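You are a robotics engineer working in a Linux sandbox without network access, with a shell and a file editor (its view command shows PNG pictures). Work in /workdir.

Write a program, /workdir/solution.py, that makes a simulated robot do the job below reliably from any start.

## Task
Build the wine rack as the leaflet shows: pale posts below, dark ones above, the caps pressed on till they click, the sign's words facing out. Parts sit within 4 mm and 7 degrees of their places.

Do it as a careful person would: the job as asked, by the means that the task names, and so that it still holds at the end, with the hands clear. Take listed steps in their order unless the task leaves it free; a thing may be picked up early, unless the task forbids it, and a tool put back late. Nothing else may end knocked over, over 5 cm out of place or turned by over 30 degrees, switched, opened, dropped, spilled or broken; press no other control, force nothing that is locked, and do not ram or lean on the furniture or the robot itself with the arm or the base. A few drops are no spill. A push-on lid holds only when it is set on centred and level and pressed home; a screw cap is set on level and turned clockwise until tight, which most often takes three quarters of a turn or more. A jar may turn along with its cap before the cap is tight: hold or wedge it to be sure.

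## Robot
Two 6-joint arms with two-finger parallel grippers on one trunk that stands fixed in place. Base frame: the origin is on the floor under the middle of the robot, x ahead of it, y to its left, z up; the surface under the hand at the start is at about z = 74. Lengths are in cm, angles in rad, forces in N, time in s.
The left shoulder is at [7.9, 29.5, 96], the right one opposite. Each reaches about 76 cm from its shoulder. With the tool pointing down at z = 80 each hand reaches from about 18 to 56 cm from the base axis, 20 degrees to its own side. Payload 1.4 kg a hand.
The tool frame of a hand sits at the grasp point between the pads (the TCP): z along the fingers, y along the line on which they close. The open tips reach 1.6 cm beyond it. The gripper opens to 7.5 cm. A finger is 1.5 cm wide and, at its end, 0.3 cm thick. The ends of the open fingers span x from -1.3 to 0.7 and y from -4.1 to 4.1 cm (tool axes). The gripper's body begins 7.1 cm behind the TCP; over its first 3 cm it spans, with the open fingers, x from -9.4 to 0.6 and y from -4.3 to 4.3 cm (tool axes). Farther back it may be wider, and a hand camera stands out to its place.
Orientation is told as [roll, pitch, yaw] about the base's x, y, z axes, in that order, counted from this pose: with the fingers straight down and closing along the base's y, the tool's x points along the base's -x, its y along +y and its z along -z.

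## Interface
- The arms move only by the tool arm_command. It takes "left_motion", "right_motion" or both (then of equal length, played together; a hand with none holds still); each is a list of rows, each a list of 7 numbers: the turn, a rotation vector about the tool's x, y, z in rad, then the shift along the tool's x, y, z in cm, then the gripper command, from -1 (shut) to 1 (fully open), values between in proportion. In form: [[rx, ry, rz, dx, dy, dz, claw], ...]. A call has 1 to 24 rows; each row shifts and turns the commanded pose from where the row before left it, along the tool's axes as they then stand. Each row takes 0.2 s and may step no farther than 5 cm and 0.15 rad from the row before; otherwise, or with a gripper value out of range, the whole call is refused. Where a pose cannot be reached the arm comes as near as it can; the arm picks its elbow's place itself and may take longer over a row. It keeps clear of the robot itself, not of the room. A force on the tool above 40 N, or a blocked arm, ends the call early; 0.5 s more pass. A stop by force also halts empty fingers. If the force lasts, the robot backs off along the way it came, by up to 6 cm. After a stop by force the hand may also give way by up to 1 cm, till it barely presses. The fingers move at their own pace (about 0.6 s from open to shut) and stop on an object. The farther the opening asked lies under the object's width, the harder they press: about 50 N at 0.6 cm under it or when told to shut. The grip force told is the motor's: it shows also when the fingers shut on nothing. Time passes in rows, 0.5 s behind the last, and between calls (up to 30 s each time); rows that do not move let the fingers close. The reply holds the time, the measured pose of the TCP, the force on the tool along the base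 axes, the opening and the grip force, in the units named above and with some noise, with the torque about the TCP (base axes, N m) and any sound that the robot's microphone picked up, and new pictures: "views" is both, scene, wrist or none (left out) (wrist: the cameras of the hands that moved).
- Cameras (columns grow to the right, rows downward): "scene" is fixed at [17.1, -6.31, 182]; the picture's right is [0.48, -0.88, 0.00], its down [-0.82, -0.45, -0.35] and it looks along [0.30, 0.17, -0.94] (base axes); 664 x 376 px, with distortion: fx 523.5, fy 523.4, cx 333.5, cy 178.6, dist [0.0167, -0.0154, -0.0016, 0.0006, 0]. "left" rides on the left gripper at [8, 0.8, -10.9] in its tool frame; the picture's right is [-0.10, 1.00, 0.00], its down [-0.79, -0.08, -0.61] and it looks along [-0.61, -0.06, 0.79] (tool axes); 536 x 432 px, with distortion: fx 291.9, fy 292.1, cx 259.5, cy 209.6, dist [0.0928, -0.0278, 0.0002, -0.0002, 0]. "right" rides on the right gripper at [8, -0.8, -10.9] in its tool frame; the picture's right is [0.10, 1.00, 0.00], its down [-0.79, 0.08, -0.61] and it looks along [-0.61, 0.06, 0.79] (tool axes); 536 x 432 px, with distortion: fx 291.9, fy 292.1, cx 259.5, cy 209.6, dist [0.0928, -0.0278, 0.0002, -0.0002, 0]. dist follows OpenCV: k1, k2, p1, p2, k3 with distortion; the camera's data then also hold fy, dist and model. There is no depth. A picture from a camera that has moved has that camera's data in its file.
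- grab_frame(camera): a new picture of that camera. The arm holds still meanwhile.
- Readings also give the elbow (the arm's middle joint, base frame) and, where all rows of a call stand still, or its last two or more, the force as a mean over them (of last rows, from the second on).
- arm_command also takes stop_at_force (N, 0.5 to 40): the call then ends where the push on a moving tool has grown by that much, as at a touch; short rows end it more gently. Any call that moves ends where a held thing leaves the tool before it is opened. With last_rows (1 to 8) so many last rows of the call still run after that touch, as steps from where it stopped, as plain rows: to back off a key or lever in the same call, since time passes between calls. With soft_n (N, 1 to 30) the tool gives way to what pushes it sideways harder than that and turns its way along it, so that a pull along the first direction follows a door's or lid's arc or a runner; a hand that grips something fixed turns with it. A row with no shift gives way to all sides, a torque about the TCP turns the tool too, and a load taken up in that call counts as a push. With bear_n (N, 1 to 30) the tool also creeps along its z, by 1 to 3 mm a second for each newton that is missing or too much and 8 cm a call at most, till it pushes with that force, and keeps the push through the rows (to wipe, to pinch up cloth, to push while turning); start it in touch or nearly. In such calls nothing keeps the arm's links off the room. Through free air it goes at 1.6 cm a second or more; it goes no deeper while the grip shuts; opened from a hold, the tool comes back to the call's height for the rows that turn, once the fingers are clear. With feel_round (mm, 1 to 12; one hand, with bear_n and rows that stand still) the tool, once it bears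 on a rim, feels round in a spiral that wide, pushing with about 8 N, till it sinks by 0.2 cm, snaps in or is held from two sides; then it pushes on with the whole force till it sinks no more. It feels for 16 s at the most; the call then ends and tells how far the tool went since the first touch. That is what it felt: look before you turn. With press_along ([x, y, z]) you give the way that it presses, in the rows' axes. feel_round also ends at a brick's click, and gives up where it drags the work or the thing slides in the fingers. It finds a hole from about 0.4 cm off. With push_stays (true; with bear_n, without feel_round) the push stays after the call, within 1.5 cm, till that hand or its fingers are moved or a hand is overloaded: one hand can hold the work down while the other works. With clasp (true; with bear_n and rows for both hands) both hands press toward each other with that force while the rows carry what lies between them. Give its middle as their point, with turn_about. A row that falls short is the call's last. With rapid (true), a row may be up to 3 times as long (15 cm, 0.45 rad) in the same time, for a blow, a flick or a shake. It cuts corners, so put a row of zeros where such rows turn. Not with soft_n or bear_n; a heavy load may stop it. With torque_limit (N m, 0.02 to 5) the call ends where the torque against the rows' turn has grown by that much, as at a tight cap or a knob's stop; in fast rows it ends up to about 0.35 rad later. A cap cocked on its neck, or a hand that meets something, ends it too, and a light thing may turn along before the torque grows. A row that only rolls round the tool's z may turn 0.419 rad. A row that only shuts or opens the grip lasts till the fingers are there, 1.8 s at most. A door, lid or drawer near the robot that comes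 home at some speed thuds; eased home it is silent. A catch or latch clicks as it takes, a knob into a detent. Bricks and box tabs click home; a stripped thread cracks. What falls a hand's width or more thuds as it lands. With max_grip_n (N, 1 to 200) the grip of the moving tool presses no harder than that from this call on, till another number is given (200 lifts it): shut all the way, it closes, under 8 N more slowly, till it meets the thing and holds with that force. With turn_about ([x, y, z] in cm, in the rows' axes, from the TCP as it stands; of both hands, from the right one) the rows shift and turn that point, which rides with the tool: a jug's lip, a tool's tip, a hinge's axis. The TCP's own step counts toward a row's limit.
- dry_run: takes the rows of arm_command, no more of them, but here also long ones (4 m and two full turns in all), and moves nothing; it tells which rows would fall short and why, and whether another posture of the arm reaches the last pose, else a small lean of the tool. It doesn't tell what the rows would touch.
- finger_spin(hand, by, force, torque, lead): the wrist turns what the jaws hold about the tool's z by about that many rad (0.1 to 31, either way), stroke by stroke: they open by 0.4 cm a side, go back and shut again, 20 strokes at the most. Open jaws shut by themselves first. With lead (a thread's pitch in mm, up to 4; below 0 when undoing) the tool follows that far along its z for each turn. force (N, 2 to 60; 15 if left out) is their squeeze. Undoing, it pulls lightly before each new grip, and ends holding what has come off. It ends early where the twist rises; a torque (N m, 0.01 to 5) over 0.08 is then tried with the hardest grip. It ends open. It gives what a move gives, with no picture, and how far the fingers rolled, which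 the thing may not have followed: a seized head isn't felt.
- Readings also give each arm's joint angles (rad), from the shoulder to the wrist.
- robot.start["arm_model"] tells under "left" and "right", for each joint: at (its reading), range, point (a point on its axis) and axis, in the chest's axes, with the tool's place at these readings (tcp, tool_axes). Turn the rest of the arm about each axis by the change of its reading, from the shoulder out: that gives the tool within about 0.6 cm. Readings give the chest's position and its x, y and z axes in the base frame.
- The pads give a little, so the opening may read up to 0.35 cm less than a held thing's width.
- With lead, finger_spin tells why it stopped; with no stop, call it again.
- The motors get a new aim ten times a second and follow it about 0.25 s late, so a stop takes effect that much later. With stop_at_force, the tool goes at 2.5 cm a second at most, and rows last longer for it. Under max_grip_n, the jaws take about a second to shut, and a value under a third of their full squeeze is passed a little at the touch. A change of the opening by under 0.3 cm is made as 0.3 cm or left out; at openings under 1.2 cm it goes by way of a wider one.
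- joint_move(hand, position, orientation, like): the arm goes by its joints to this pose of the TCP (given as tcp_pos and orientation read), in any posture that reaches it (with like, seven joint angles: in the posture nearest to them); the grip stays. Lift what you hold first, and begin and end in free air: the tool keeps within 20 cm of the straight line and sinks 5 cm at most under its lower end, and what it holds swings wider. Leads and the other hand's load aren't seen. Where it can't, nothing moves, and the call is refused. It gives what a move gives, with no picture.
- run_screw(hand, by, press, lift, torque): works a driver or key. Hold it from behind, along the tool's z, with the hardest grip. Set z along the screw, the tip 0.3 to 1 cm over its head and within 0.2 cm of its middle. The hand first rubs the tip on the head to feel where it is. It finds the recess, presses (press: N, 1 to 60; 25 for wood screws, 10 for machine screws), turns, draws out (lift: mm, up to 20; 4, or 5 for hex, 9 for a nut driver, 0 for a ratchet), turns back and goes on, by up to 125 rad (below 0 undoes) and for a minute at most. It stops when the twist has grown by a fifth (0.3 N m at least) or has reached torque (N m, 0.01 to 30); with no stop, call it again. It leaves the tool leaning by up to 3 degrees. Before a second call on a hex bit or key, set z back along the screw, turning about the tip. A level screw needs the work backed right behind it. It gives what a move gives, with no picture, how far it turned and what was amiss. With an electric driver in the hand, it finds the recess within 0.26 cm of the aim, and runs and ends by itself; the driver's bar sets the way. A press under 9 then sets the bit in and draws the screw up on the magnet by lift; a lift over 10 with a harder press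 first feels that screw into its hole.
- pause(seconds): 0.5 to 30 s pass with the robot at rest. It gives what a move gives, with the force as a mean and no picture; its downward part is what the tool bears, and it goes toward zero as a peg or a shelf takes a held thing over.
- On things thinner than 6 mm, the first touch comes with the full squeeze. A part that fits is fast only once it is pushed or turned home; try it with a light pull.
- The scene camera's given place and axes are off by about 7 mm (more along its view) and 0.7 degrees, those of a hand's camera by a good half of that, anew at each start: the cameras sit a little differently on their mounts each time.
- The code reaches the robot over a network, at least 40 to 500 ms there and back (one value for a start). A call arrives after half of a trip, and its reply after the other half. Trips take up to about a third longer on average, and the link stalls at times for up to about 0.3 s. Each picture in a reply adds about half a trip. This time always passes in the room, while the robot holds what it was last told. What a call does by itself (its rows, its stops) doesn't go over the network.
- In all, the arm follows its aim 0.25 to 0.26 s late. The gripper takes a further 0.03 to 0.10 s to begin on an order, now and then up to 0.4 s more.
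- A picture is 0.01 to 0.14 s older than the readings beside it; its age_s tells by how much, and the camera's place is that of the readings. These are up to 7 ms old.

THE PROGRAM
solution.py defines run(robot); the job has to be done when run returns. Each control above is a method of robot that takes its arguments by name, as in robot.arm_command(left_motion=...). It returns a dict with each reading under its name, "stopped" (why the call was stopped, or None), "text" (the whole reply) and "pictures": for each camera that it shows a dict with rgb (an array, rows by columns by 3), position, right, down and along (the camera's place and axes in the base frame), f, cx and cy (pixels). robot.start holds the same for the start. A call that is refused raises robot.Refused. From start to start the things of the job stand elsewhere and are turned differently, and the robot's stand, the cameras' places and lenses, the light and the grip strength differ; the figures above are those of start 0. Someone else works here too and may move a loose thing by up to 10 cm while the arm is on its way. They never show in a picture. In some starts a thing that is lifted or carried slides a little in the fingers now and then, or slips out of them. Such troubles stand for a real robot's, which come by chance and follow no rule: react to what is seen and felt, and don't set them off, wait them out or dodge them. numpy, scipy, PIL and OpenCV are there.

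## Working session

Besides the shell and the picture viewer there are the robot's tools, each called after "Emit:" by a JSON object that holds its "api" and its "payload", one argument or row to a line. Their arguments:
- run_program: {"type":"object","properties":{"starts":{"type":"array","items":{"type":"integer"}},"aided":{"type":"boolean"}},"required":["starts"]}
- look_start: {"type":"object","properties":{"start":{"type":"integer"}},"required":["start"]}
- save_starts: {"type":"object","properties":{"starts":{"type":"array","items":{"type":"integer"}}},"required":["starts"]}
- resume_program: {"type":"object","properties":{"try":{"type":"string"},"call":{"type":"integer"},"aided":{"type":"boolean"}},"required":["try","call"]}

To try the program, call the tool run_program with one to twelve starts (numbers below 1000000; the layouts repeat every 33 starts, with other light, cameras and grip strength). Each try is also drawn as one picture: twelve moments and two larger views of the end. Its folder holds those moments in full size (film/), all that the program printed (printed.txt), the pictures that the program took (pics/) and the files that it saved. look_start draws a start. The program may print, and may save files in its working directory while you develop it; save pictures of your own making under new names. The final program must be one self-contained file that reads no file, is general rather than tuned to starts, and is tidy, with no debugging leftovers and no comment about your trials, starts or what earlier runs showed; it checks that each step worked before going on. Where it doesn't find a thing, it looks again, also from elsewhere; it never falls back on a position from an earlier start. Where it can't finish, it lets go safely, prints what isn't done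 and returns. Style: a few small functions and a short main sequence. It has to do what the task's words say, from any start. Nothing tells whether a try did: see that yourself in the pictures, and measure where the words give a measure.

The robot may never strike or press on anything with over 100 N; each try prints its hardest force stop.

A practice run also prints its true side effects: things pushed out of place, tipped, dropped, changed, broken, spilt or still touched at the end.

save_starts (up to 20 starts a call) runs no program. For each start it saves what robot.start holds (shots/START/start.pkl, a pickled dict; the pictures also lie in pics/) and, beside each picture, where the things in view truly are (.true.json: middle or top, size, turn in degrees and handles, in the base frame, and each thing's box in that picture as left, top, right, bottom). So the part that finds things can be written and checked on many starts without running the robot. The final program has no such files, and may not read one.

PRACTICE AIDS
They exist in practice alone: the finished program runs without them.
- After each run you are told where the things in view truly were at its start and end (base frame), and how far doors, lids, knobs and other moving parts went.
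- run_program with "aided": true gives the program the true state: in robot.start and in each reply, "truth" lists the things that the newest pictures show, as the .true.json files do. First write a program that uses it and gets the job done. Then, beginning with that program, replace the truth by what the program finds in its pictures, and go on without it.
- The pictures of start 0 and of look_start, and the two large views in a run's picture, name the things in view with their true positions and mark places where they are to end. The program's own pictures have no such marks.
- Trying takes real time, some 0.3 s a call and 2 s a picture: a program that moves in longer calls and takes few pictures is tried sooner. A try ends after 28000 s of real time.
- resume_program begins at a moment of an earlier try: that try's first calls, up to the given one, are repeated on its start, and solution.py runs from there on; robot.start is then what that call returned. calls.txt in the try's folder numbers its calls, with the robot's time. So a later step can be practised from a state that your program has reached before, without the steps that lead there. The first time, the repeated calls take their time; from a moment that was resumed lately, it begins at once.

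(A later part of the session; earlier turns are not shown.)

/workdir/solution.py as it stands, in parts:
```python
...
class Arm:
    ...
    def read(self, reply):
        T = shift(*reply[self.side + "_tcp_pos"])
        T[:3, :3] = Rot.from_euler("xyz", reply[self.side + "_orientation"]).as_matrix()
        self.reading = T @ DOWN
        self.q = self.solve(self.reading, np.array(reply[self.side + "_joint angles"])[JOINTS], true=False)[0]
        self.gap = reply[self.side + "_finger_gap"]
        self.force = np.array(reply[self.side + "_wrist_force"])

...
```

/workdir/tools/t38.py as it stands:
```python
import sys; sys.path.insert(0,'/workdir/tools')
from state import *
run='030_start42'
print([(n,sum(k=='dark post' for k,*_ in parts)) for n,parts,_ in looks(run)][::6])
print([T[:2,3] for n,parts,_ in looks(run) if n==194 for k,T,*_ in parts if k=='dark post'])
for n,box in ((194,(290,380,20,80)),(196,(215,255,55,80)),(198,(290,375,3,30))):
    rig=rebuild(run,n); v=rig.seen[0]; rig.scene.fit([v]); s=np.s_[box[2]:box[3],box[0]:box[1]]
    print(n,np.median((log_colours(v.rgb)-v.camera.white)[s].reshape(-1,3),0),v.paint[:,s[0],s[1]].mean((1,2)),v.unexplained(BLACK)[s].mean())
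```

```bash
cd /workdir; python3 tools/t38.py; cd tools; (ERR=1 OMP_NUM_THREADS=1 timeout 560 python3 fake.py 15 9 16 21 22 23 25 26 > /tmp/f1.txt 2>&1 &  ERR=2 OMP_NUM_THREADS=1 timeout 560 python3 fake.py 15 27 29 30 32 10 4 12 > /tmp/f2.txt 2>&1; wait); cut -c1-220 /tmp/f1.txt /tmp/f2.txt
```

```text
[(21, 4), (52, 4), (82, 4), (116, 4), (146, 4), (179, 4), (196, 4), (226, 4)]
[array([ 55.88, -17.85]), array([ 55.71, -23.05]), array([ 55.61, -28.28]), array([ 55.5 , -33.49])]
194 [-0.01  0.   -1.18] [0.   0.01 0.   0.   0.72 0.25 0.01 0.73] 0.92268336
196 [ 0.02 -0.07 -0.89] [0.06 0.07 0.03 0.05 0.36 0.29 0.14 0.43] 0.2225359
198 [-0.02  0.03 -0.76] [0.   0.01 0.   0.01 0.54 0.42 0.02 0.55] 0.5257046
15 ok 20 sL3 cR6 rL6 rL7 pL2 pR1 pR1 pR1 rL2 rL2 dR2 dR1 dR0 dR0 rL2 rL1 cL3 cR3 cL3 cR3 80s sim 683s
9 ok 19 sR4 rL9 rL4 pL2 pR2 pR2 pR1 rL1 rL2 dR2 dR1 dR1 dR1 rL2 rL2 cR5 cR4 cR3 cR4 80s sim 645s
16 ok 21 cR4 cL3 sR4 rL6 rL6 pR2 pR1 pR1 pR1 rL1 rL1 dR2 dR1 dR1 dR0 rL2 rL2 cL3 cR4 cL3 cR3 87s sim 684s
21 ok 20 cL3 sR5 rR5 rL6 pR1 pR1 pR1 pR1 rL2 rL1 dR1 dR1 dR1 dR0 rL1 rL3 cL3 cL7 cL3 cR3 93s sim 671s
22 ok 22 rR2 cR4 sR5 rL7 rL3 pR1 pR1 pR2 pR2 rL3 rR1 dR2 dR1 dR1 dR1 rL1 rL3 rR4 cR3 cR5 cL3 cR4 68s sim 733s
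23 ok 22 cR3 cR3 cR3 sR4 rL8 rL3 pR1 pR1 pR2 pR2 rL2 rL1 dR0 dR2 dR2 dR1 rL2 rL4 cR5 cR3 cR4 cR3 68s sim 726s
25 ok 19 sL6 rR5 rL7 pL1 pR2 pR2 pR1 rL3 rL2 dR2 dR1 dR1 dR1 rL4 rL1 cL4 cL3 cR3 cR3 72s sim 627s
15 ok 19 sL3 rL6 rL6 pL1 pR1 pR1 pR1 rL2 rL2 dL2 dR1 dR1 dR0 rL2 rL1 cL6 cR3 cL3 cR4 74s sim 644s
27 ok 19 sR5 rL6 rL3 pL1 pR1 pR1 pR1 rL2 rL2 dR1 dR1 dR1 dR0 rL1 rL4 cR6 cR3 cR3 cR3 79s sim 643s
29 ok 19 sL2 rL5 rL6 pL2 pR1 pR1 pR1 rL2 rL1 dL2 dR1 dR1 dR0 rL1 rL3 cL3 cL4 cR4 cR3 74s sim 607s
30 ok 20 cR3 sR6 rR5 rL4 pR1 pR1 pR2 pR1 rL2 rL2 dR1 dR1 dR1 dR0 rL1 rL5 cR4 cR3 cR4 cR4 80s sim 664s
32 ok 20 cL2 sL3 rL4 rL6 pL1 pR2 pR2 pR1 rL3 rL2 dL2 dR3 dR1 dR0 rL2 rL2 cL3 cL3 cR3 cR3 72s sim 671s
10 ok 22 sL3 rR5 rL6 pL1 pL2 pR2 pR1 rL9 rR1 rL2 dL3 dL2 dR1 dR0 rL4 rR2 rL4 rR2 cL4 cL3 cR3 cR3 93s sim 742s
4 ok 20 cL3 sL3 rL4 rL6 pL2 pR1 pR1 pR2 rL2 rL2 dL3 dR2 dR1 dR0 rL1 rL1 cL5 cR4 cL4 cL3 87s sim 674s
```

```bash
cd /workdir; cat tools/build.py; python3 tools/build.py dev; python3 -c "import ast;ast.parse(open('solution.py').read())"; wc solution.py; cat tools/brief.sh; cp -r src src_031
```

```text
import sys,glob
# build.py            -> final solution.py from src/ (lines ending in "# dev" dropped)
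# build.py dev [x.py] -> src/ + dev/wrap.py (+ x.py)
dev=len(sys.argv)>1
parts=[open(f).read().rstrip('\n')+'\n' for f in sorted(glob.glob('/workdir/src/*.py'))]
if dev: parts+=[open('/workdir/dev/wrap.py').read()]+[open('/workdir/'+f).read() for f in sys.argv[1:] if f.endswith('.py')]
if dev: parts.append('run = guarded(run)\nRESUME = %r\n'%next(('/workdir/'+f for f in sys.argv[1:] if f.endswith('.pkl')),None))
else: parts=[''.join(l for l in p.splitlines(True) if not l.rstrip().endswith('# dev')) for p in parts]
out='/workdir/solution.py'
open(out,'w').write('\n\n'.join(parts))
compile(open(out).read(),out,'exec'); print('built',sum(p.count('\n') for p in parts),'lines')
built 2453 lines
  2483  15663 124538 solution.py
#!/bin/bash
# brief.sh run [pattern] : key lines of mylog
grep -E "${2:-CARRY|PROBE|SEATED|TROUBLE|CRASH|Traceback|BASE}" /workdir/runs/$1/mylog.txt | sed -E 's/ +/ /g; s/\[ /[/g; s/ \]/]/g; s/ grasp / g/; s/ way / w/; s/ cost.*//; s/ grip \[.*//' | cut -c1-${3:-130}
```

Emit:
{"api": "run_program", "payload": {
  "starts": [75,81,82,87],
  "aided": true
}}

```text
start 75: the program ran to its end; ended at 1200 s after 563 calls; force stops 0; side effects: none; picture: runs/031_start75/film.png
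truly, at the start (base frame, cm): rack base middle [41.4, 3.2, 77.0], turned -171.0 degrees; scalloped rail middle [26.4, 36.0, 75.4], turned -84.0 degrees; scalloped rail middle [33.1, 43.0, 75.4], turned -90.0 degrees; scalloped rail middle [39.4, 39.4, 75.4], turned -89.0 degrees; scalloped rail middle [46.7, 40.7, 75.4], turned -92.0 degrees; scalloped rail middle [51.6, 40.3, 75.4], turned -88.0 degrees; scalloped rail middle [57.7, 41.2, 75.4], turned -95.0 degrees; dark post middle [55.0, -16.7, 80.6], turned -90.0 degrees; dark post middle [55.0, -21.9, 80.6], turned -90.0 degrees; dark post middle [55.0, -27.1, 80.6], turned -90.0 degrees; dark post middle [55.0, -32.3, 80.6], turned -90.0 degrees; pale post middle [49.0, -16.7, 80.6], turned -90.0 degrees; pale post middle [49.0, -21.9, 80.6], turned -90.0 degrees; pale post middle [49.0, -27.1, 80.6], turned -90.0 degrees; pale post middle [49.0, -32.3, 80.6], turned -90.0 degrees; slate sign middle [35.4, -27.1, 76.5], turned -94.0 degrees
truly, at the end (base frame, cm): rack base middle [39.0, 3.7, 77.0], turned 178.0 degrees; scalloped rail middle [39.1, 8.4, 77.2], turned -2.0 degrees; scalloped rail middle [38.7, -3.6, 77.2], turned 178.0 degrees; scalloped rail middle [39.1, 8.4, 87.4], turned 178.0 degrees; scalloped rail middle [38.7, -3.6, 87.4], turned 178.0 degrees; scalloped rail middle [39.1, 8.4, 97.6], turned 178.0 degrees; scalloped rail middle [38.8, -3.7, 97.6], turned 178.0 degrees; dark post middle [24.8, -3.2, 94.6], turned -155.0 degrees; dark post middle [25.1, 8.8, 94.6], turned -52.0 degrees; dark post middle [52.8, -4.0, 94.6], turned -133.0 degrees; dark post middle [53.1, 7.9, 94.6], turned -95.0 degrees; pale post middle [53.1, 7.9, 84.4], turned 27.0 degrees; pale post middle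 [52.8, -4.1, 84.4], turned -13.0 degrees; pale post middle [24.8, -3.2, 84.4], turned 46.0 degrees; pale post middle [25.1, 8.8, 84.4], turned 86.0 degrees; slate sign middle [39.1, 12.2, 77.9], turned 178.0 degrees
The rack is built.

start 81: the program ran to its end; ended at 1133 s after 561 calls; force stops 0; side effects: none; picture: runs/031_start81/film.png
truly, at the start (base frame, cm): rack base middle [45.6, 4.4, 77.0], turned 15.0 degrees; scalloped rail middle [28.7, 39.6, 75.4], turned -86.0 degrees; scalloped rail middle [35.0, 41.1, 75.4], turned -91.0 degrees; scalloped rail middle [41.2, 43.6, 75.4], turned -94.0 degrees; scalloped rail middle [46.4, 48.0, 75.4], turned -90.0 degrees; scalloped rail middle [51.0, 38.3, 75.4], turned -88.0 degrees; scalloped rail middle [55.8, 44.0, 75.4], turned -90.0 degrees; dark post middle [51.9, -21.1, 80.6], turned -85.0 degrees; dark post middle [52.3, -26.3, 80.6], turned -85.0 degrees; dark post middle [52.8, -31.4, 80.6], turned -85.0 degrees; dark post middle [53.2, -36.6, 80.6], turned -85.0 degrees; pale post middle [45.9, -21.6, 80.6], turned -85.0 degrees; pale post middle [46.4, -26.8, 80.6], turned -85.0 degrees; pale post middle [46.8, -32.0, 80.6], turned -85.0 degrees; pale post middle [47.3, -37.1, 80.6], turned -85.0 degrees; slate sign middle [32.0, -24.2, 76.5], turned -86.0 degrees
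truly, at the end (base frame, cm): rack base middle [39.6, 2.9, 77.0], turned -9.0 degrees; scalloped rail middle [40.8, 10.1, 77.2], turned 171.0 degrees; scalloped rail middle [38.8, -1.7, 77.2], turned 171.0 degrees; scalloped rail middle [40.8, 10.1, 87.4], turned 171.0 degrees; scalloped rail middle [38.8, -1.7, 87.4], turned 171.0 degrees; scalloped rail middle [40.8, 10.2, 97.6], turned -9.0 degrees; scalloped rail middle [38.9, -1.7, 97.6], turned 171.0 degrees; dark post middle [54.6, 7.9, 94.6], turned -15.0 degrees; dark post middle [52.6, -4.0, 94.6], turned 24.0 degrees; dark post middle [27.0, 12.5, 94.6], turned 66.0 degrees; pale post middle [54.6, 7.9, 84.4], turned 24.0 degrees; pale post middle [52.7, -4.0, 84.4], turned -16.0 degrees; pale post middle [27.0, 12.5, 84.4], turned 65.0 degrees; slate sign middle [38.2, -5.5, 77.9], turned -9.0 degrees; brass cap middle [52.6, -4.0, 100.2], turned -178.0 degrees; brass cap middle [25.1, 0.6, 100.2], turned 44.0 degrees
The rack is built.

start 82: the program ran to its end; ended at 1147 s after 548 calls; force stops 0; side effects: none; picture: runs/031_start82/film.png
truly, at the start (base frame, cm): rack base middle [44.3, 8.3, 77.0], turned -86.0 degrees; scalloped rail middle [27.6, 41.6, 75.4], turned -79.0 degrees; scalloped rail middle [34.6, 42.5, 75.4], turned -90.0 degrees; scalloped rail middle [40.2, 44.3, 75.4], turned -95.0 degrees; scalloped rail middle [45.8, 42.5, 75.4], turned -90.0 degrees; scalloped rail middle [51.1, 44.2, 75.4], turned -90.0 degrees; scalloped rail middle [55.9, 43.3, 75.4], turned -91.0 degrees; dark post middle [57.5, -21.0, 80.6], turned -90.0 degrees; dark post middle [57.6, -26.2, 80.6], turned -90.0 degrees; dark post middle [57.6, -31.4, 80.6], turned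 -90.0 degrees; dark post middle [57.6, -36.6, 80.6], turned -90.0 degrees; pale post middle [51.5, -21.0, 80.6], turned -90.0 degrees; pale post middle [51.6, -26.2, 80.6], turned -90.0 degrees; pale post middle [51.6, -31.4, 80.6], turned -90.0 degrees; pale post middle [51.6, -36.6, 80.6], turned -90.0 degrees; slate sign middle [30.3, -22.3, 76.5], turned -118.0 degrees
truly, at the end (base frame, cm): rack base middle [33.9, 2.9, 77.0], turned -73.0 degrees; scalloped rail middle [40.9, 5.0, 77.2], turned -73.0 degrees; scalloped rail middle [29.5, 1.6, 77.2], turned 107.0 degrees; scalloped rail middle [40.9, 5.0, 87.4], turned 107.0 degrees; scalloped rail middle [29.5, 1.6, 87.4], turned 107.0 degrees; scalloped rail middle [40.9, 5.1, 97.6], turned 107.0 degrees; scalloped rail middle [29.4, 1.6, 97.6], turned 107.0 degrees; dark post middle [33.5, -11.8, 94.6], turned 16.0 degrees; dark post middle [25.4, 15.0, 94.6], turned -63.0 degrees; dark post middle [45.0, -8.3, 94.6], turned 180.0 degrees; dark post middle [36.8, 18.5, 94.6], turned -43.0 degrees; pale post middle [36.9, 18.5, 84.4], turned 57.0 degrees; pale post middle [45.0, -8.3, 84.4], turned -44.0 degrees; pale post middle [25.4, 15.0, 84.4], turned 113.0 degrees; pale post middle [33.5, -11.8, 84.4], turned -142.0 degrees; slate sign middle [25.8, 0.6, 77.9], turned -73.0 degrees
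The rack is built.

start 87: the program ran to its end; ended at 1164 s after 526 calls; force stops 0; side effects: none; picture: runs/031_start87/film.png
truly, at the start (base frame, cm): rack base middle [47.5, -1.2, 77.0], turned -91.0 degrees; scalloped rail middle [27.9, 34.9, 75.4], turned -95.0 degrees; scalloped rail middle [34.7, 36.8, 75.4], turned -84.0 degrees; scalloped rail middle [40.9, 38.2, 75.4], turned -88.0 degrees; scalloped rail middle [45.7, 36.0, 75.4], turned -91.0 degrees; scalloped rail middle [52.6, 33.0, 75.4], turned -83.0 degrees; scalloped rail middle [60.9, 33.0, 75.4], turned 93.0 degrees; dark post middle [55.0, -21.7, 80.6], turned -90.0 degrees; dark post middle [55.0, -26.9, 80.6], turned -90.0 degrees; dark post middle [55.0, -32.1, 80.6], turned -90.0 degrees; dark post middle [55.0, -37.3, 80.6], turned -90.0 degrees; pale post middle [49.0, -21.7, 80.6], turned -90.0 degrees; pale post middle [49.0, -26.9, 80.6], turned -90.0 degrees; pale post middle [49.0, -32.1, 80.6], turned -90.0 degrees; pale post middle [49.0, -37.3, 80.6], turned -90.0 degrees; slate sign middle [34.9, -31.5, 76.5], turned -92.0 degrees
truly, at the end (base frame, cm): rack base middle [44.4, -0.2, 77.0], turned -101.0 degrees; scalloped rail middle [51.6, -1.7, 77.2], turned 79.0 degrees; scalloped rail middle [39.8, 0.7, 77.2], turned -101.0 degrees; scalloped rail middle [51.5, -1.7, 87.4], turned -101.0 degrees; scalloped rail middle [39.8, 0.7, 87.4], turned 79.0 degrees; scalloped rail middle [51.5, -1.6, 97.6], turned -101.0 degrees; scalloped rail middle [39.8, 0.7, 97.6], turned -102.0 degrees; dark post middle [37.0, -13.1, 94.6], turned -173.0 degrees; dark post middle [48.8, -15.3, 94.6], turned -93.0 degrees; dark post middle [42.7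, 14.4, 94.6], turned -111.0 degrees; dark post middle [54.3, 12.1, 94.6], turned -72.0 degrees; pale post middle [54.3, 12.1, 84.4], turned 27.0 degrees; pale post middle [42.6, 14.5, 84.4], turned 47.0 degrees; pale post middle [37.0, -13.0, 84.4], turned 128.0 degrees; pale post middle [48.8, -15.4, 84.4], turned 67.0 degrees; slate sign middle [36.0, 1.6, 77.9], turned -101.0 degrees
The rack is built.
```

```bash
cd /workdir; for r in 75 81 82 87; do echo == $r; grep -E "TROUBLE|CRASH|SEEK|SALVAGE|NUDGE|ASIDE|LOOKED|GONE|EXAMINED" runs/031_start$r/mylog.txt | cut -c1-150; grep -c PROBE runs/031_start$r/mylog.txt; grep -c SEATED runs/031_start$r/mylog.txt;  grep -c "click grip" runs/031_start$r/mylog.txt; done
```

```text
== 75
[26 96s] SEEK base [183. 133.] [-0.   -0.2   0.03  0.   -0.   -0.  ]
[414 890s] TROUBLE a place is out of the left arm's reach
[497 1055s] TROUBLE the cap is not where it was
[511 1091s] EXAMINED cap 0.95 [ 56.49 -42.32  75.16] x [0.91 0.4  0.  ] z [-0.01  0.01  1.  ]
[559 1192s] LOOKED [('s', 0, 0)]
19
19
4
== 81
[27 73s] EXAMINED cap 0.84 [ 26.33 -37.08  75.18] x [0.69 0.71 0.13] z [-0.11 -0.07  0.99]
[521 1057s] TROUBLE a pose was out of reach
[557 1124s] LOOKED [('s', 0, 0)]
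20
19
4
== 82
[544 1140s] LOOKED [('s', 0, 0)]
22
19
4
== 87
[50 143s] SEEK base [341. 210.] [-0.03  0.04  0.03 -0.    0.   -0.01]
[522 1156s] LOOKED [('s', 0, 0)]
19
19
4
```

View /workdir/runs/031_start82/film.png

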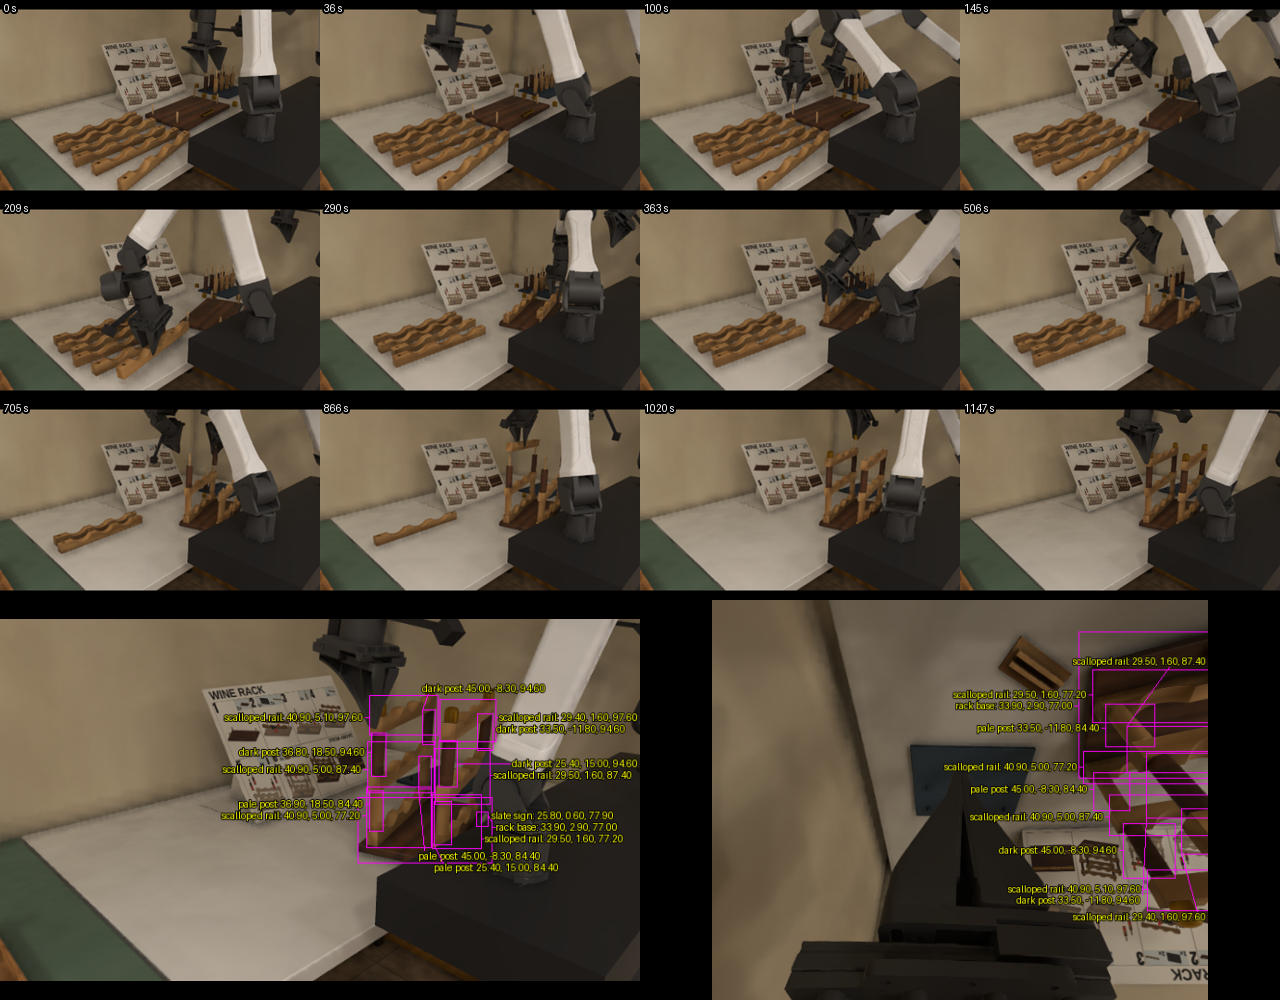

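```bash
cd /workdir; cat tools/ctx.sh; tools/ctx.sh 031_start75 408 420 . 150; echo; tools/ctx.sh 031_start75 492 512 "CARRY|TROUBLE|EXAM|GONE|look|SEAT" 150; echo; tools/ctx.sh 031_start81 514 528 . 150; grep -h LOOKED runs/030_*/mylog.txt; grep -n "^521\b" -A3 runs/031_start81/calls.txt | cut -c1-300
```

```text
#!/bin/bash
# ctx.sh run n0 n1 [regex]: log lines between two calls
awk -v a=$2 -v b=$3 '{n=substr($1,2)+0; if(n>=a&&n<=b)print}' /workdir/runs/$1/mylog.txt | grep -v " miss \[" | grep -E "${4:-.}" | sed -E 's/ +/ /g; s/\[ /[/g; s/ \]/]/g; s/\] \[/][/g' | cut -c1-${5:-170}
[412 886s] refit [-124, 249]
[414 890s] refit [-144, 254]
[414 890s] TROUBLE a place is out of the left arm's reach
[415 891s] move right 1 [25.66 -34.65 102.35]
[416 892s] move left 1 [26.98 33.96 102.74]
[417 896s] CARRY rail [61.21 40.42 73.99] to [40.03 -4.38 96.2] left grasp 7 way 2 cost 2.70 0.44
[417 896s] move left 1 [59.91 33.22 79.83]
[419 901s] aligned left [-0.29 -0.78 -0.4 0.11 -0.19 -0.58]

[492 1042s] SEATED? [[0.04 0.11 0.1][0.04 0.11 0.1]] share 0.72 click grip [0.19 -0. 0.03 0. -0.03 -0.]
[494 1046s] CARRY cap [48.75 -41.08 74.01] to [26.56 8.37 99.04] right grasp 3 way 13 cost 1.37 1.67
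[497 1055s] TROUBLE the cap is not where it was
[511 1091s] EXAMINED cap 0.95 [56.49 -42.32 75.16] x [0.91 0.4 0.] z [-0.01 0.01 1.]
[511 1091s] CARRY cap [56.5 -42.34 74.] to [26.56 8.37 99.04] right grasp 3 way 17 cost 1.38 1.67

[515 1041s] push 18 [1.2 -0.9 7.2] heard: snap
[516 1042s] SEATED? [[0.04 0.04 0.06][0.04 0.04 0.06]] share 0.83 click grip [-0.24 -0.01 0.29 0. 0. 0.]
[518 1046s] checkpoint
[518 1046s] CARRY cap [32.3 -14.66 73.99] to [25.54 0.63 99.] left grasp 0 way 9 cost 2.00 1.86
[518 1046s] move right 1 [25.53 -34.13 102.37]
[519 1050s] move left 3 [30.32 -14.69 80.36]
[521 1057s] TROUBLE a pose was out of reach
[522 1058s] move right 1 [25.52 -34.13 102.38]
[524 1060s] aligned right [-0.13 0.31 -0.49 0.34 0.27 -0.01]
[524 1060s] move left 3 [25.31 34.19 102.31]
[527 1068s] aligned left [0.39 0.75 -0.62 0.66 0.51 -0.08]
[528 1070s] CARRY cap [32.3 -14.66 73.99] to [25.54 0.63 99.] right grasp 3 way 6 cost 2.50 1.60
[528 1070s] move right 1 [33.57 -16.8 80.12]
[692 1699s] LOOKED [('s', np.int64(14), np.int64(1))]
[600 1522s] LOOKED [('s', 0, 0)]
521:521 1057.1 s arm_command
522-522 1057.9 s arm_command
523-523 1059.1 s arm_command
524-524 1059.9 s joint_move
```

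```bash
cd /workdir; cat src/f_find.py src/i_survey.py
```

```text
# ---------------------------------------------------------------- finding parts in a plan of the table

CELL = 0.4
PLAN = np.stack(np.meshgrid(np.arange(8, 84, CELL), np.arange(-64, 84, CELL), indexing="ij"), -1)


def plan_view(views, paint, height):
    """From -1 to 1: how much the views agree that there is this paint at this height over the table."""
    points = np.dstack([PLAN, np.full(PLAN.shape[:2], TABLE + height)])
    total, weights = 0, 1e-2
    for view in views:
        pixels, depth = view.camera.project(view.T, points)
        weight = (sample(view.taken, pixels) == 0) * (depth > 5) * (35 / norm(points - view.T[:3, 3])) ** 4
        total, weights = total + weight * (2 * sample(view.paint[paint], pixels) - 1), weights + weight
    return (total / weights).astype(np.float32)


# For each kind: its paint, the heights at which that shows, its half length and half width.
LOOKS = {"base": (DARK, [BOARD], 16, 9.85), "mat": (BLUE, [MAT], 10.4, 9), "rail": (WOOD, [0, 1.4], 15.6, 1.1),
         "pale post": (WOOD, [1.5, 3.5, 5.5, 7.5], 0.8, 0.8), "dark post": (DARK, [1.5, 3.5, 5.5, 7.5], 0.8, 0.8),
         "cap": (BRASS, [0.5, 1.6], 0.8, 0.8), "stand": (WOOD, [0.4], 4.5, 2.05), "sign": (BLACK, [2.2, 4.0], 3.2, 0.4)}


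def footprint(points, T, half, margin=0.0):
    """How much of each cell lies within a rectangle."""
    local = (points - T[:2, 3]) @ T[:2, :2]
    return np.clip((np.add(half, margin) - np.abs(local)) / CELL + 0.5, 0, 1).prod(-1)


def table_edges(views):
    """The table's front edge (x) and its right and left edges (y)."""
    other = plan_view(views, OTHER, 0) - plan_view(views, GREY, 0)
    xs, ys = PLAN[:, 0, 0], PLAN[0, :, 1]
    front = xs[np.cumsum(other[:, np.abs(ys - 10) < 45].mean(1) + 0.1)[xs < 35].argmax()]
    across = np.cumsum(other[(xs > front + 3) & (xs < front + 35)].mean(0))
    return front, ys[across[ys < -30].argmax()], ys[np.where(ys > 40, across, np.inf).argmin()]


def candidates(views, kind, taken, edges):
    """Places at which the pictures look like a part of this kind, the likeliest first."""
    paint, heights, *half = LOOKS[kind]
    plan = np.mean([plan_view(views, paint, h) for h in heights], 0)
    for part in taken:
        plan -= (plan + 1) * footprint(PLAN, part.world(), LOOKS[part.kind][2:], 0.5)
    reach = np.arange(-int((norm(half) + 2) / CELL), int((norm(half) + 2) / CELL) + 1) * CELL
    cells = np.stack(np.meshgrid(reach, reach, indexing="ij"), -1)
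    yaws, scores = np.arange(0, np.pi, 0.8 / half[0]) if half[0] > 1 else [0.0], []
    for yaw in yaws:
        inner, near, far = (footprint(cells, flat(0, 0, 0, yaw), half, margin) for margin in (0, 0.6, 1.4))
        kernel = 0.6 * inner / inner.sum() - 0.4 * (far - near) / (far - near).sum()
        scores.append(cv2.filter2D(plan, -1, kernel.astype(np.float32), borderType=cv2.BORDER_CONSTANT))
    score, turn = np.max(scores, 0), np.argmax(scores, 0)
    score[(PLAN[..., 0] < edges[0]) | (PLAN[..., 1] < edges[1]) | (PLAN[..., 1] > edges[2])] = -1
    while True:
        best = np.unravel_index(score.argmax(), score.shape)
        T = flat(*PLAN[best], TABLE, yaws[turn[best]])
        yield score[best], T
        score[footprint(PLAN, T, 2 * np.array(half)) > 0] = -1


# ---------------------------------------------------------------- finding one part, however it lies

LIES = {"rail": [(k * QUARTER, 0, 0) for k in (1, 2, 3)], "sign": [(QUARTER, 0, 0)], "cap": [(0, QUARTER, 0), (0, np.pi, 0)],
        "pale post": [(0, QUARTER, 0)], "dark post": [(0, QUARTER, 0)]}  # the turns by which a kind can come to lie


class Traces:
    """What some views show of a kind's paints that no known part accounts for."""

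    def __init__(self, views, kind):
        self.views, self.kind, self.shape = views, kind, SHAPES[kind]
        paints = set(self.shape.paints) if "post" in kind else {LOOKS[kind][0]}
        self.maps = {paint: [view.unexplained(paint) for view in views] for paint in paints}

    def votes(self, points, paint):
        """From -1 to 1: how much the views agree that there is such paint at these points."""
        total, weight = 0, 1
        for view, image in zip(self.views, self.maps[paint]):
            pixels, depth = view.camera.project(view.T, points)
            vote = sample(image, pixels) * (depth > 5)
            total, weight = total + vote, weight + np.abs(vote)
        return total / weight

    def sightings(self, edges, base):
        """Points on the table or the rack at which a paint shows, with that paint, the likeliest first."""
        plan, heights = PLAN[::2, ::2], np.r_[0.6:6:0.9, 6:29:1.4]
        grid = np.array([np.dstack([plan, np.full(plan.shape[:2], TABLE + height)]) for height in heights])
        x, y, z = np.moveaxis(grid, -1, 0)
        possible = (x > edges[0]) & (y > edges[1]) & (y < edges[2])
        possible &= (z < TABLE + 6) | (footprint(plan, base.T, LOOKS["base"][2:], 3) > 0)
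        scores = np.array([[self.votes(plane, paint) for plane in grid] for paint in self.maps])
        scores = (ndimage.gaussian_filter(scores, (0, 0.5, 0.6, 0.6)) - (z - TABLE) / 300) * possible
        while scores.max() > 0.4:
            paint, *cell = np.unravel_index(scores.argmax(), scores.shape)
            point = grid[tuple(cell)]
            log("sighting", self.kind, point, scores.max())  # dev
            yield point, list(self.maps)[paint]
            scores[..., norm(plan - point[:2]) < 6] = 0

    def poses(self, point, paint, space):
        """For each lie and heading, the pose around a point that fills the traces best and stays out of other things."""
        rng, shape, found = np.random.default_rng(0), self.shape, []
        piece = np.repeat(np.arange(len(shape.paints)), np.diff(shape.ends))
        inner = shape.middles[piece] + 0.85 * (shape.points - shape.middles[piece]) - shape.middle
        marks = {p: rng.permutation(inner[shape.paints[piece] == p])[:60 // len(self.maps)] for p in self.maps}
        cloud, spread = np.vstack(list(marks.values())), 0.6 / np.r_[1, 1, 1, [1.5, 0.75] * norm(inner).max(keepdims=True)]
        for lie, quarter in itertools.product([(0, 0, 0)] + LIES.get(self.kind, []), range(4)):
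            guesses = np.c_[np.zeros((600, 3)), rng.normal(0, 0.08, 600), (quarter + rng.random(600)) * QUARTER]
            for turn in range(11):
                T = np.tile(np.eye(4), (len(guesses), 1, 1))
                T[:, :3, :3] = (Rot.from_euler("yz", guesses[:, 3:]) * Rot.from_rotvec(lie)).as_matrix()
                if not turn:
                    guesses[:, :3] = point - apply(T, rng.choice(marks[paint], (600, 1)))[:, 0] * rng.random((600, 1)) ** 0.3
                T[:, :3, 3] = guesses[:, :3]
                scores = np.mean([self.votes(apply(T, marks[p]), p).mean(1) for p in marks], 0)
                scores += 0.2 * np.minimum(0, space.gaps(apply(T, cloud[::2]), 0.1).min(1))
                best = guesses[np.argsort(-scores)[:20]]
                guesses = np.vstack([best, np.repeat(best, 15, 0) + 0.8 ** turn * rng.normal(0, spread, (300, 5))])
            found.append((scores.max(), T[scores.argmax()] @ shift(*-shape.middle)))
        return sorted(found, key=lambda pair: -pair[0])


def best_match(parts, views, kind, poses):
    """Fits a part to all views at once from each of some poses; gives the one that matches best, and how well."""
    scene, part, views, trials = Scene(), Part(kind, np.eye(4)), [copy.copy(view) for view in views], []
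    scene.parts = [Part(other.kind, other.world()) for other in parts] + [part]
    for other in scene.parts:
        scene.doubt(other, 0.15 * RESTING)
    for view in views:
        view.camera = copy.copy(view.camera)
        view.camera.parent, view.camera.T = None, view.T
        scene.doubt(view.camera, [0.07] * 3 + [0.002] * 3)
    before, reach = scene.snapshot(), np.ptp(part.shape.points, axis=0) / 2
    spread = np.r_[0.3 + reach / 15, 0.25 / np.maximum(np.roll(reach, 1), np.roll(reach, 2)) * [1, 1, reach[0] != reach[1]]]
    for T in poses:
        scene.restore(before)
        part.T = T
        scene.doubt(part, spread)
        tally = scene.fit(views)
        expected, hits = tally.get(part, (0, 0))
        trials.append((hits - expected / 2, share(tally, part), part.T))
        log("   match", hits, expected, apply(part.T, part.shape.middle), part.T[:3, 0], part.T[:3, 2])  # dev
    return max(trials, key=lambda trial: trial[0])[1:]


def lettered(views, T):
    """The sign's pose, turned so that its words are where the pictures are light and rippled, and how clear that is."""
    line, trials = np.array([[(x, -0.3, z) for x in np.linspace(-2.0, 2.0, 40)] for z in (2.9, 3.2, 3.5)]), []
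    for axis in np.eye(4, 3):
        W = T @ pose((0, 0, 2.1), np.pi * axis) @ shift(z=-2.1)
        score = 0.1 * W[2, 2]
        for view in views:
            pixels, depth = view.camera.project(view.T, apply(W, line))
            facing = unit(W[:3, 3] - view.T[:3, 3]) @ W[:3, 1]
            bare = sample(view.blind | view.taken & (view.expected != BLACK), pixels) == 0
            if facing > 0.17 and depth.min() > 5 and bare.mean() > 0.6:
                light = sample(view.rgb, pixels)[..., 1] / np.exp(view.camera.white[2])
                ripple = np.abs(light - ndimage.uniform_filter1d(light, 9))
                marks = np.array([np.percentile(light[bare], 80) / 0.3, np.median(ripple[bare]) / 0.014])
                score += facing * np.log(marks.clip(0.4, 2.5)).sum()
        trials.append((score, W))
    score, W = max(trials, key=lambda trial: trial[0])
    log("lettered", [round(t[0], 2) for t in trials])  # dev
    return W, score - max(other for other, V in trials if V[:3, 1] @ W[:3, 1] < 0)
# ---------------------------------------------------------------- taking stock

KIT = {"mat": 1, "rail": 6, "pale post": 4, "dark post": 4, "cap": 4, "stand": 1, "sign": 1}
# Where the left and the right hand look from: x, y, z, yaw and lean in degrees.
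TOUR = [((34, 20, 98, -15, 5), (27, -28, 98, 10, -10)), ((38, 16, 98, -60, 15), (40, -32, 98, 0, 20)),
        ((29, 32, 99, -30, -8), (44, -28, 98, 50, 5)), ((30, 46, 98, 0, -5), (28, -6, 98, 15, -8)),
        ((40, 46, 98, 0, 20), (38, -2, 98, 60, 15)), ((42, 38, 98, 75, 10), (40, -14, 98, -45, 10))]


def is_seen(matched, kind, needed=0.33):
    """Whether so much of an outline is enough; a sign is dark and has its words near its edge."""
    return matched > needed * (0.7 if kind == "sign" else 1)


def is_gone(tally, part):
    """Whether a part's place was well in view, and it was not there."""
    return tally.get(part, (0, 0))[0] > 50 and share(tally, part) < 0.2


def fit_each(rig, views):
    """Fits earlier pictures one by one, each with the arms as they then stood."""
    now, tally = rig.reply, {}
    for view in views:
        rig.take(view.reply)
        for part, counts in rig.scene.fit([view]).items():
            tally[part] = tally.get(part, 0) + counts
    rig.take(now)
    return tally


def set_down(rig, part, T, doubt):
    """Enters a part as standing loose at this pose."""
    part.parent, part.T, part.fallen = None, T, False
    rig.scene.doubt(part, doubt * RESTING)
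    if part not in rig.scene.parts:
        rig.scene.parts.append(part)


def mislay(rig, part):
    """Enters a part as lost, with the place where it last was."""
    part.parent, part.T = None, part.world()
    rig.arranged &= part is not rig.base
    rig.scene.parts.remove(part)
    rig.missing.append(part)


def ground(rig, T):
    """The pose set level on the table, or on the mat or the sign's stand if it is over it."""
    under = [{"mat": MAT, "stand": 0.4}[part.kind] for part in rig.scene.parts
             if part.kind in ("mat", "stand") and footprint(T[:2, 3], part.T, LOOKS[part.kind][2:]) > 0]
    return flat(*T[:2, 3], TABLE + sum(under), heading(T))


def fit_base(rig, views):
    """Fits the pictures in which the base matches best first, so that a doubtful one cannot mislead the estimate."""
    waiting = list(views)
    for needed in (0.85, 0.75, 0.6):
        for view in list(waiting):
            before = rig.scene.snapshot()
            expected, hits = fit_each(rig, [view]).get(rig.base, (0, 0))
            if hits > needed * (expected + 10):
                waiting.remove(view)
            else:
                rig.scene.restore(before)
    return share(fit_each(rig, views), rig.base)


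def find_base(rig, views):
    """Finds the base, which way round it lies, and by it the first estimate of the arms' errors."""
    scene, T = rig.scene, next(candidates(views, "base", [], (0, -99, 99)))[1]
    set_down(rig, rig.base, T, 2.0)
    before, trials = scene.snapshot(), []
    for turn in (0, np.pi):
        scene.restore(before)
        rig.base.T = T @ flat(0, 0, 0, turn)
        trials.append((fit_base(rig, views), scene.snapshot()))
    best, state = max(trials, key=lambda trial: trial[0])
    log("base", [round(t[0], 2) for t in trials])  # dev
    scene.restore(state)
    scene.cov *= 4
    fit_each(rig, views)
    return best > 0.5


def places(rig, views, kind, refused):
    """Poses at which a part of this kind may stand, the likeliest first."""
    if kind == "sign":
        for stand in (part for part in rig.scene.parts if part.kind == "stand" and not refused):
            yield stand.T @ shift(z=0.4)
    taken = [part for part in rig.scene.parts if part.kind not in ("mat", "stand") and part.parent is None]
    for score, T in candidates(views, kind, taken + refused, rig.edges):
        if score < 0.22:
            return
        yield T if kind == "mat" else ground(rig, T)


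def find_missing(rig, views):
    """Looks in these pictures for the parts whose places are not known: first for all at once, then one by one."""
    refused = {kind: [] for kind in KIT}
    for attempt in range(7):
        tried = []
        for kind in KIT:
            wanted = [part for part in rig.missing if part.kind == kind][:1 if attempt else None]
            for part, T in zip(wanted, places(rig, views, kind, refused[kind])):
                set_down(rig, part, T, 0.5)
                rig.scene.loosen(part, [1.5 * (kind == "rail"), 0, 0, 0, 0, 0])
                tried.append(part)
        tally = fit_each(rig, views) if tried else {}
        log("found", [(p.kind, p.T[:2, 3].round(0).tolist(), round(share(tally, p), 2)) for p in tried])  # dev
        for part in tried:
            if is_seen(share(tally, part), part.kind, 0.4):
                rig.missing.remove(part)
            else:
                rig.scene.parts.remove(part)
                refused[part.kind] += [Part(part.kind, part.T)] if attempt else []


def tour(rig):
    """Pictures of the whole table; after trouble they are taken from other places."""
    replies = []
    rig.set_fingers(0.0, *rig.arms)
    for stop in TOUR:
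        for arm, (x, y, z, yaw, lean) in zip(rig.arms, stop + bool(rig.troubles) * rig.chance.uniform(0, 4, (2, 5))):
            rig.move(arm, arm.solve(pointing((x, y, z), *np.radians([yaw, lean])))[0])
        replies.append(rig.shoot(*rig.arms))
    return replies


def take_stock(rig, replies):
    views = []
    for arm in rig.arms:
        pictures = [reply["pictures"][arm.side] for reply in replies]
        arm.camera.balance(pictures)
        rig.scene.measure_mount(arm.camera, arm.camera.fingertip(pictures))
    for reply in replies:
        rig.take(reply)
        views += rig.views(reply)
    if not find_base(rig, views):
        raise Trouble("the base is not to be seen")
    rig.edges = table_edges(views)
    rig.fixed = room(rig.edges)
    rig.missing = [Part(kind, np.eye(4)) for kind, count in KIT.items() for _ in range(count)]
    find_missing(rig, views)
    return views
```

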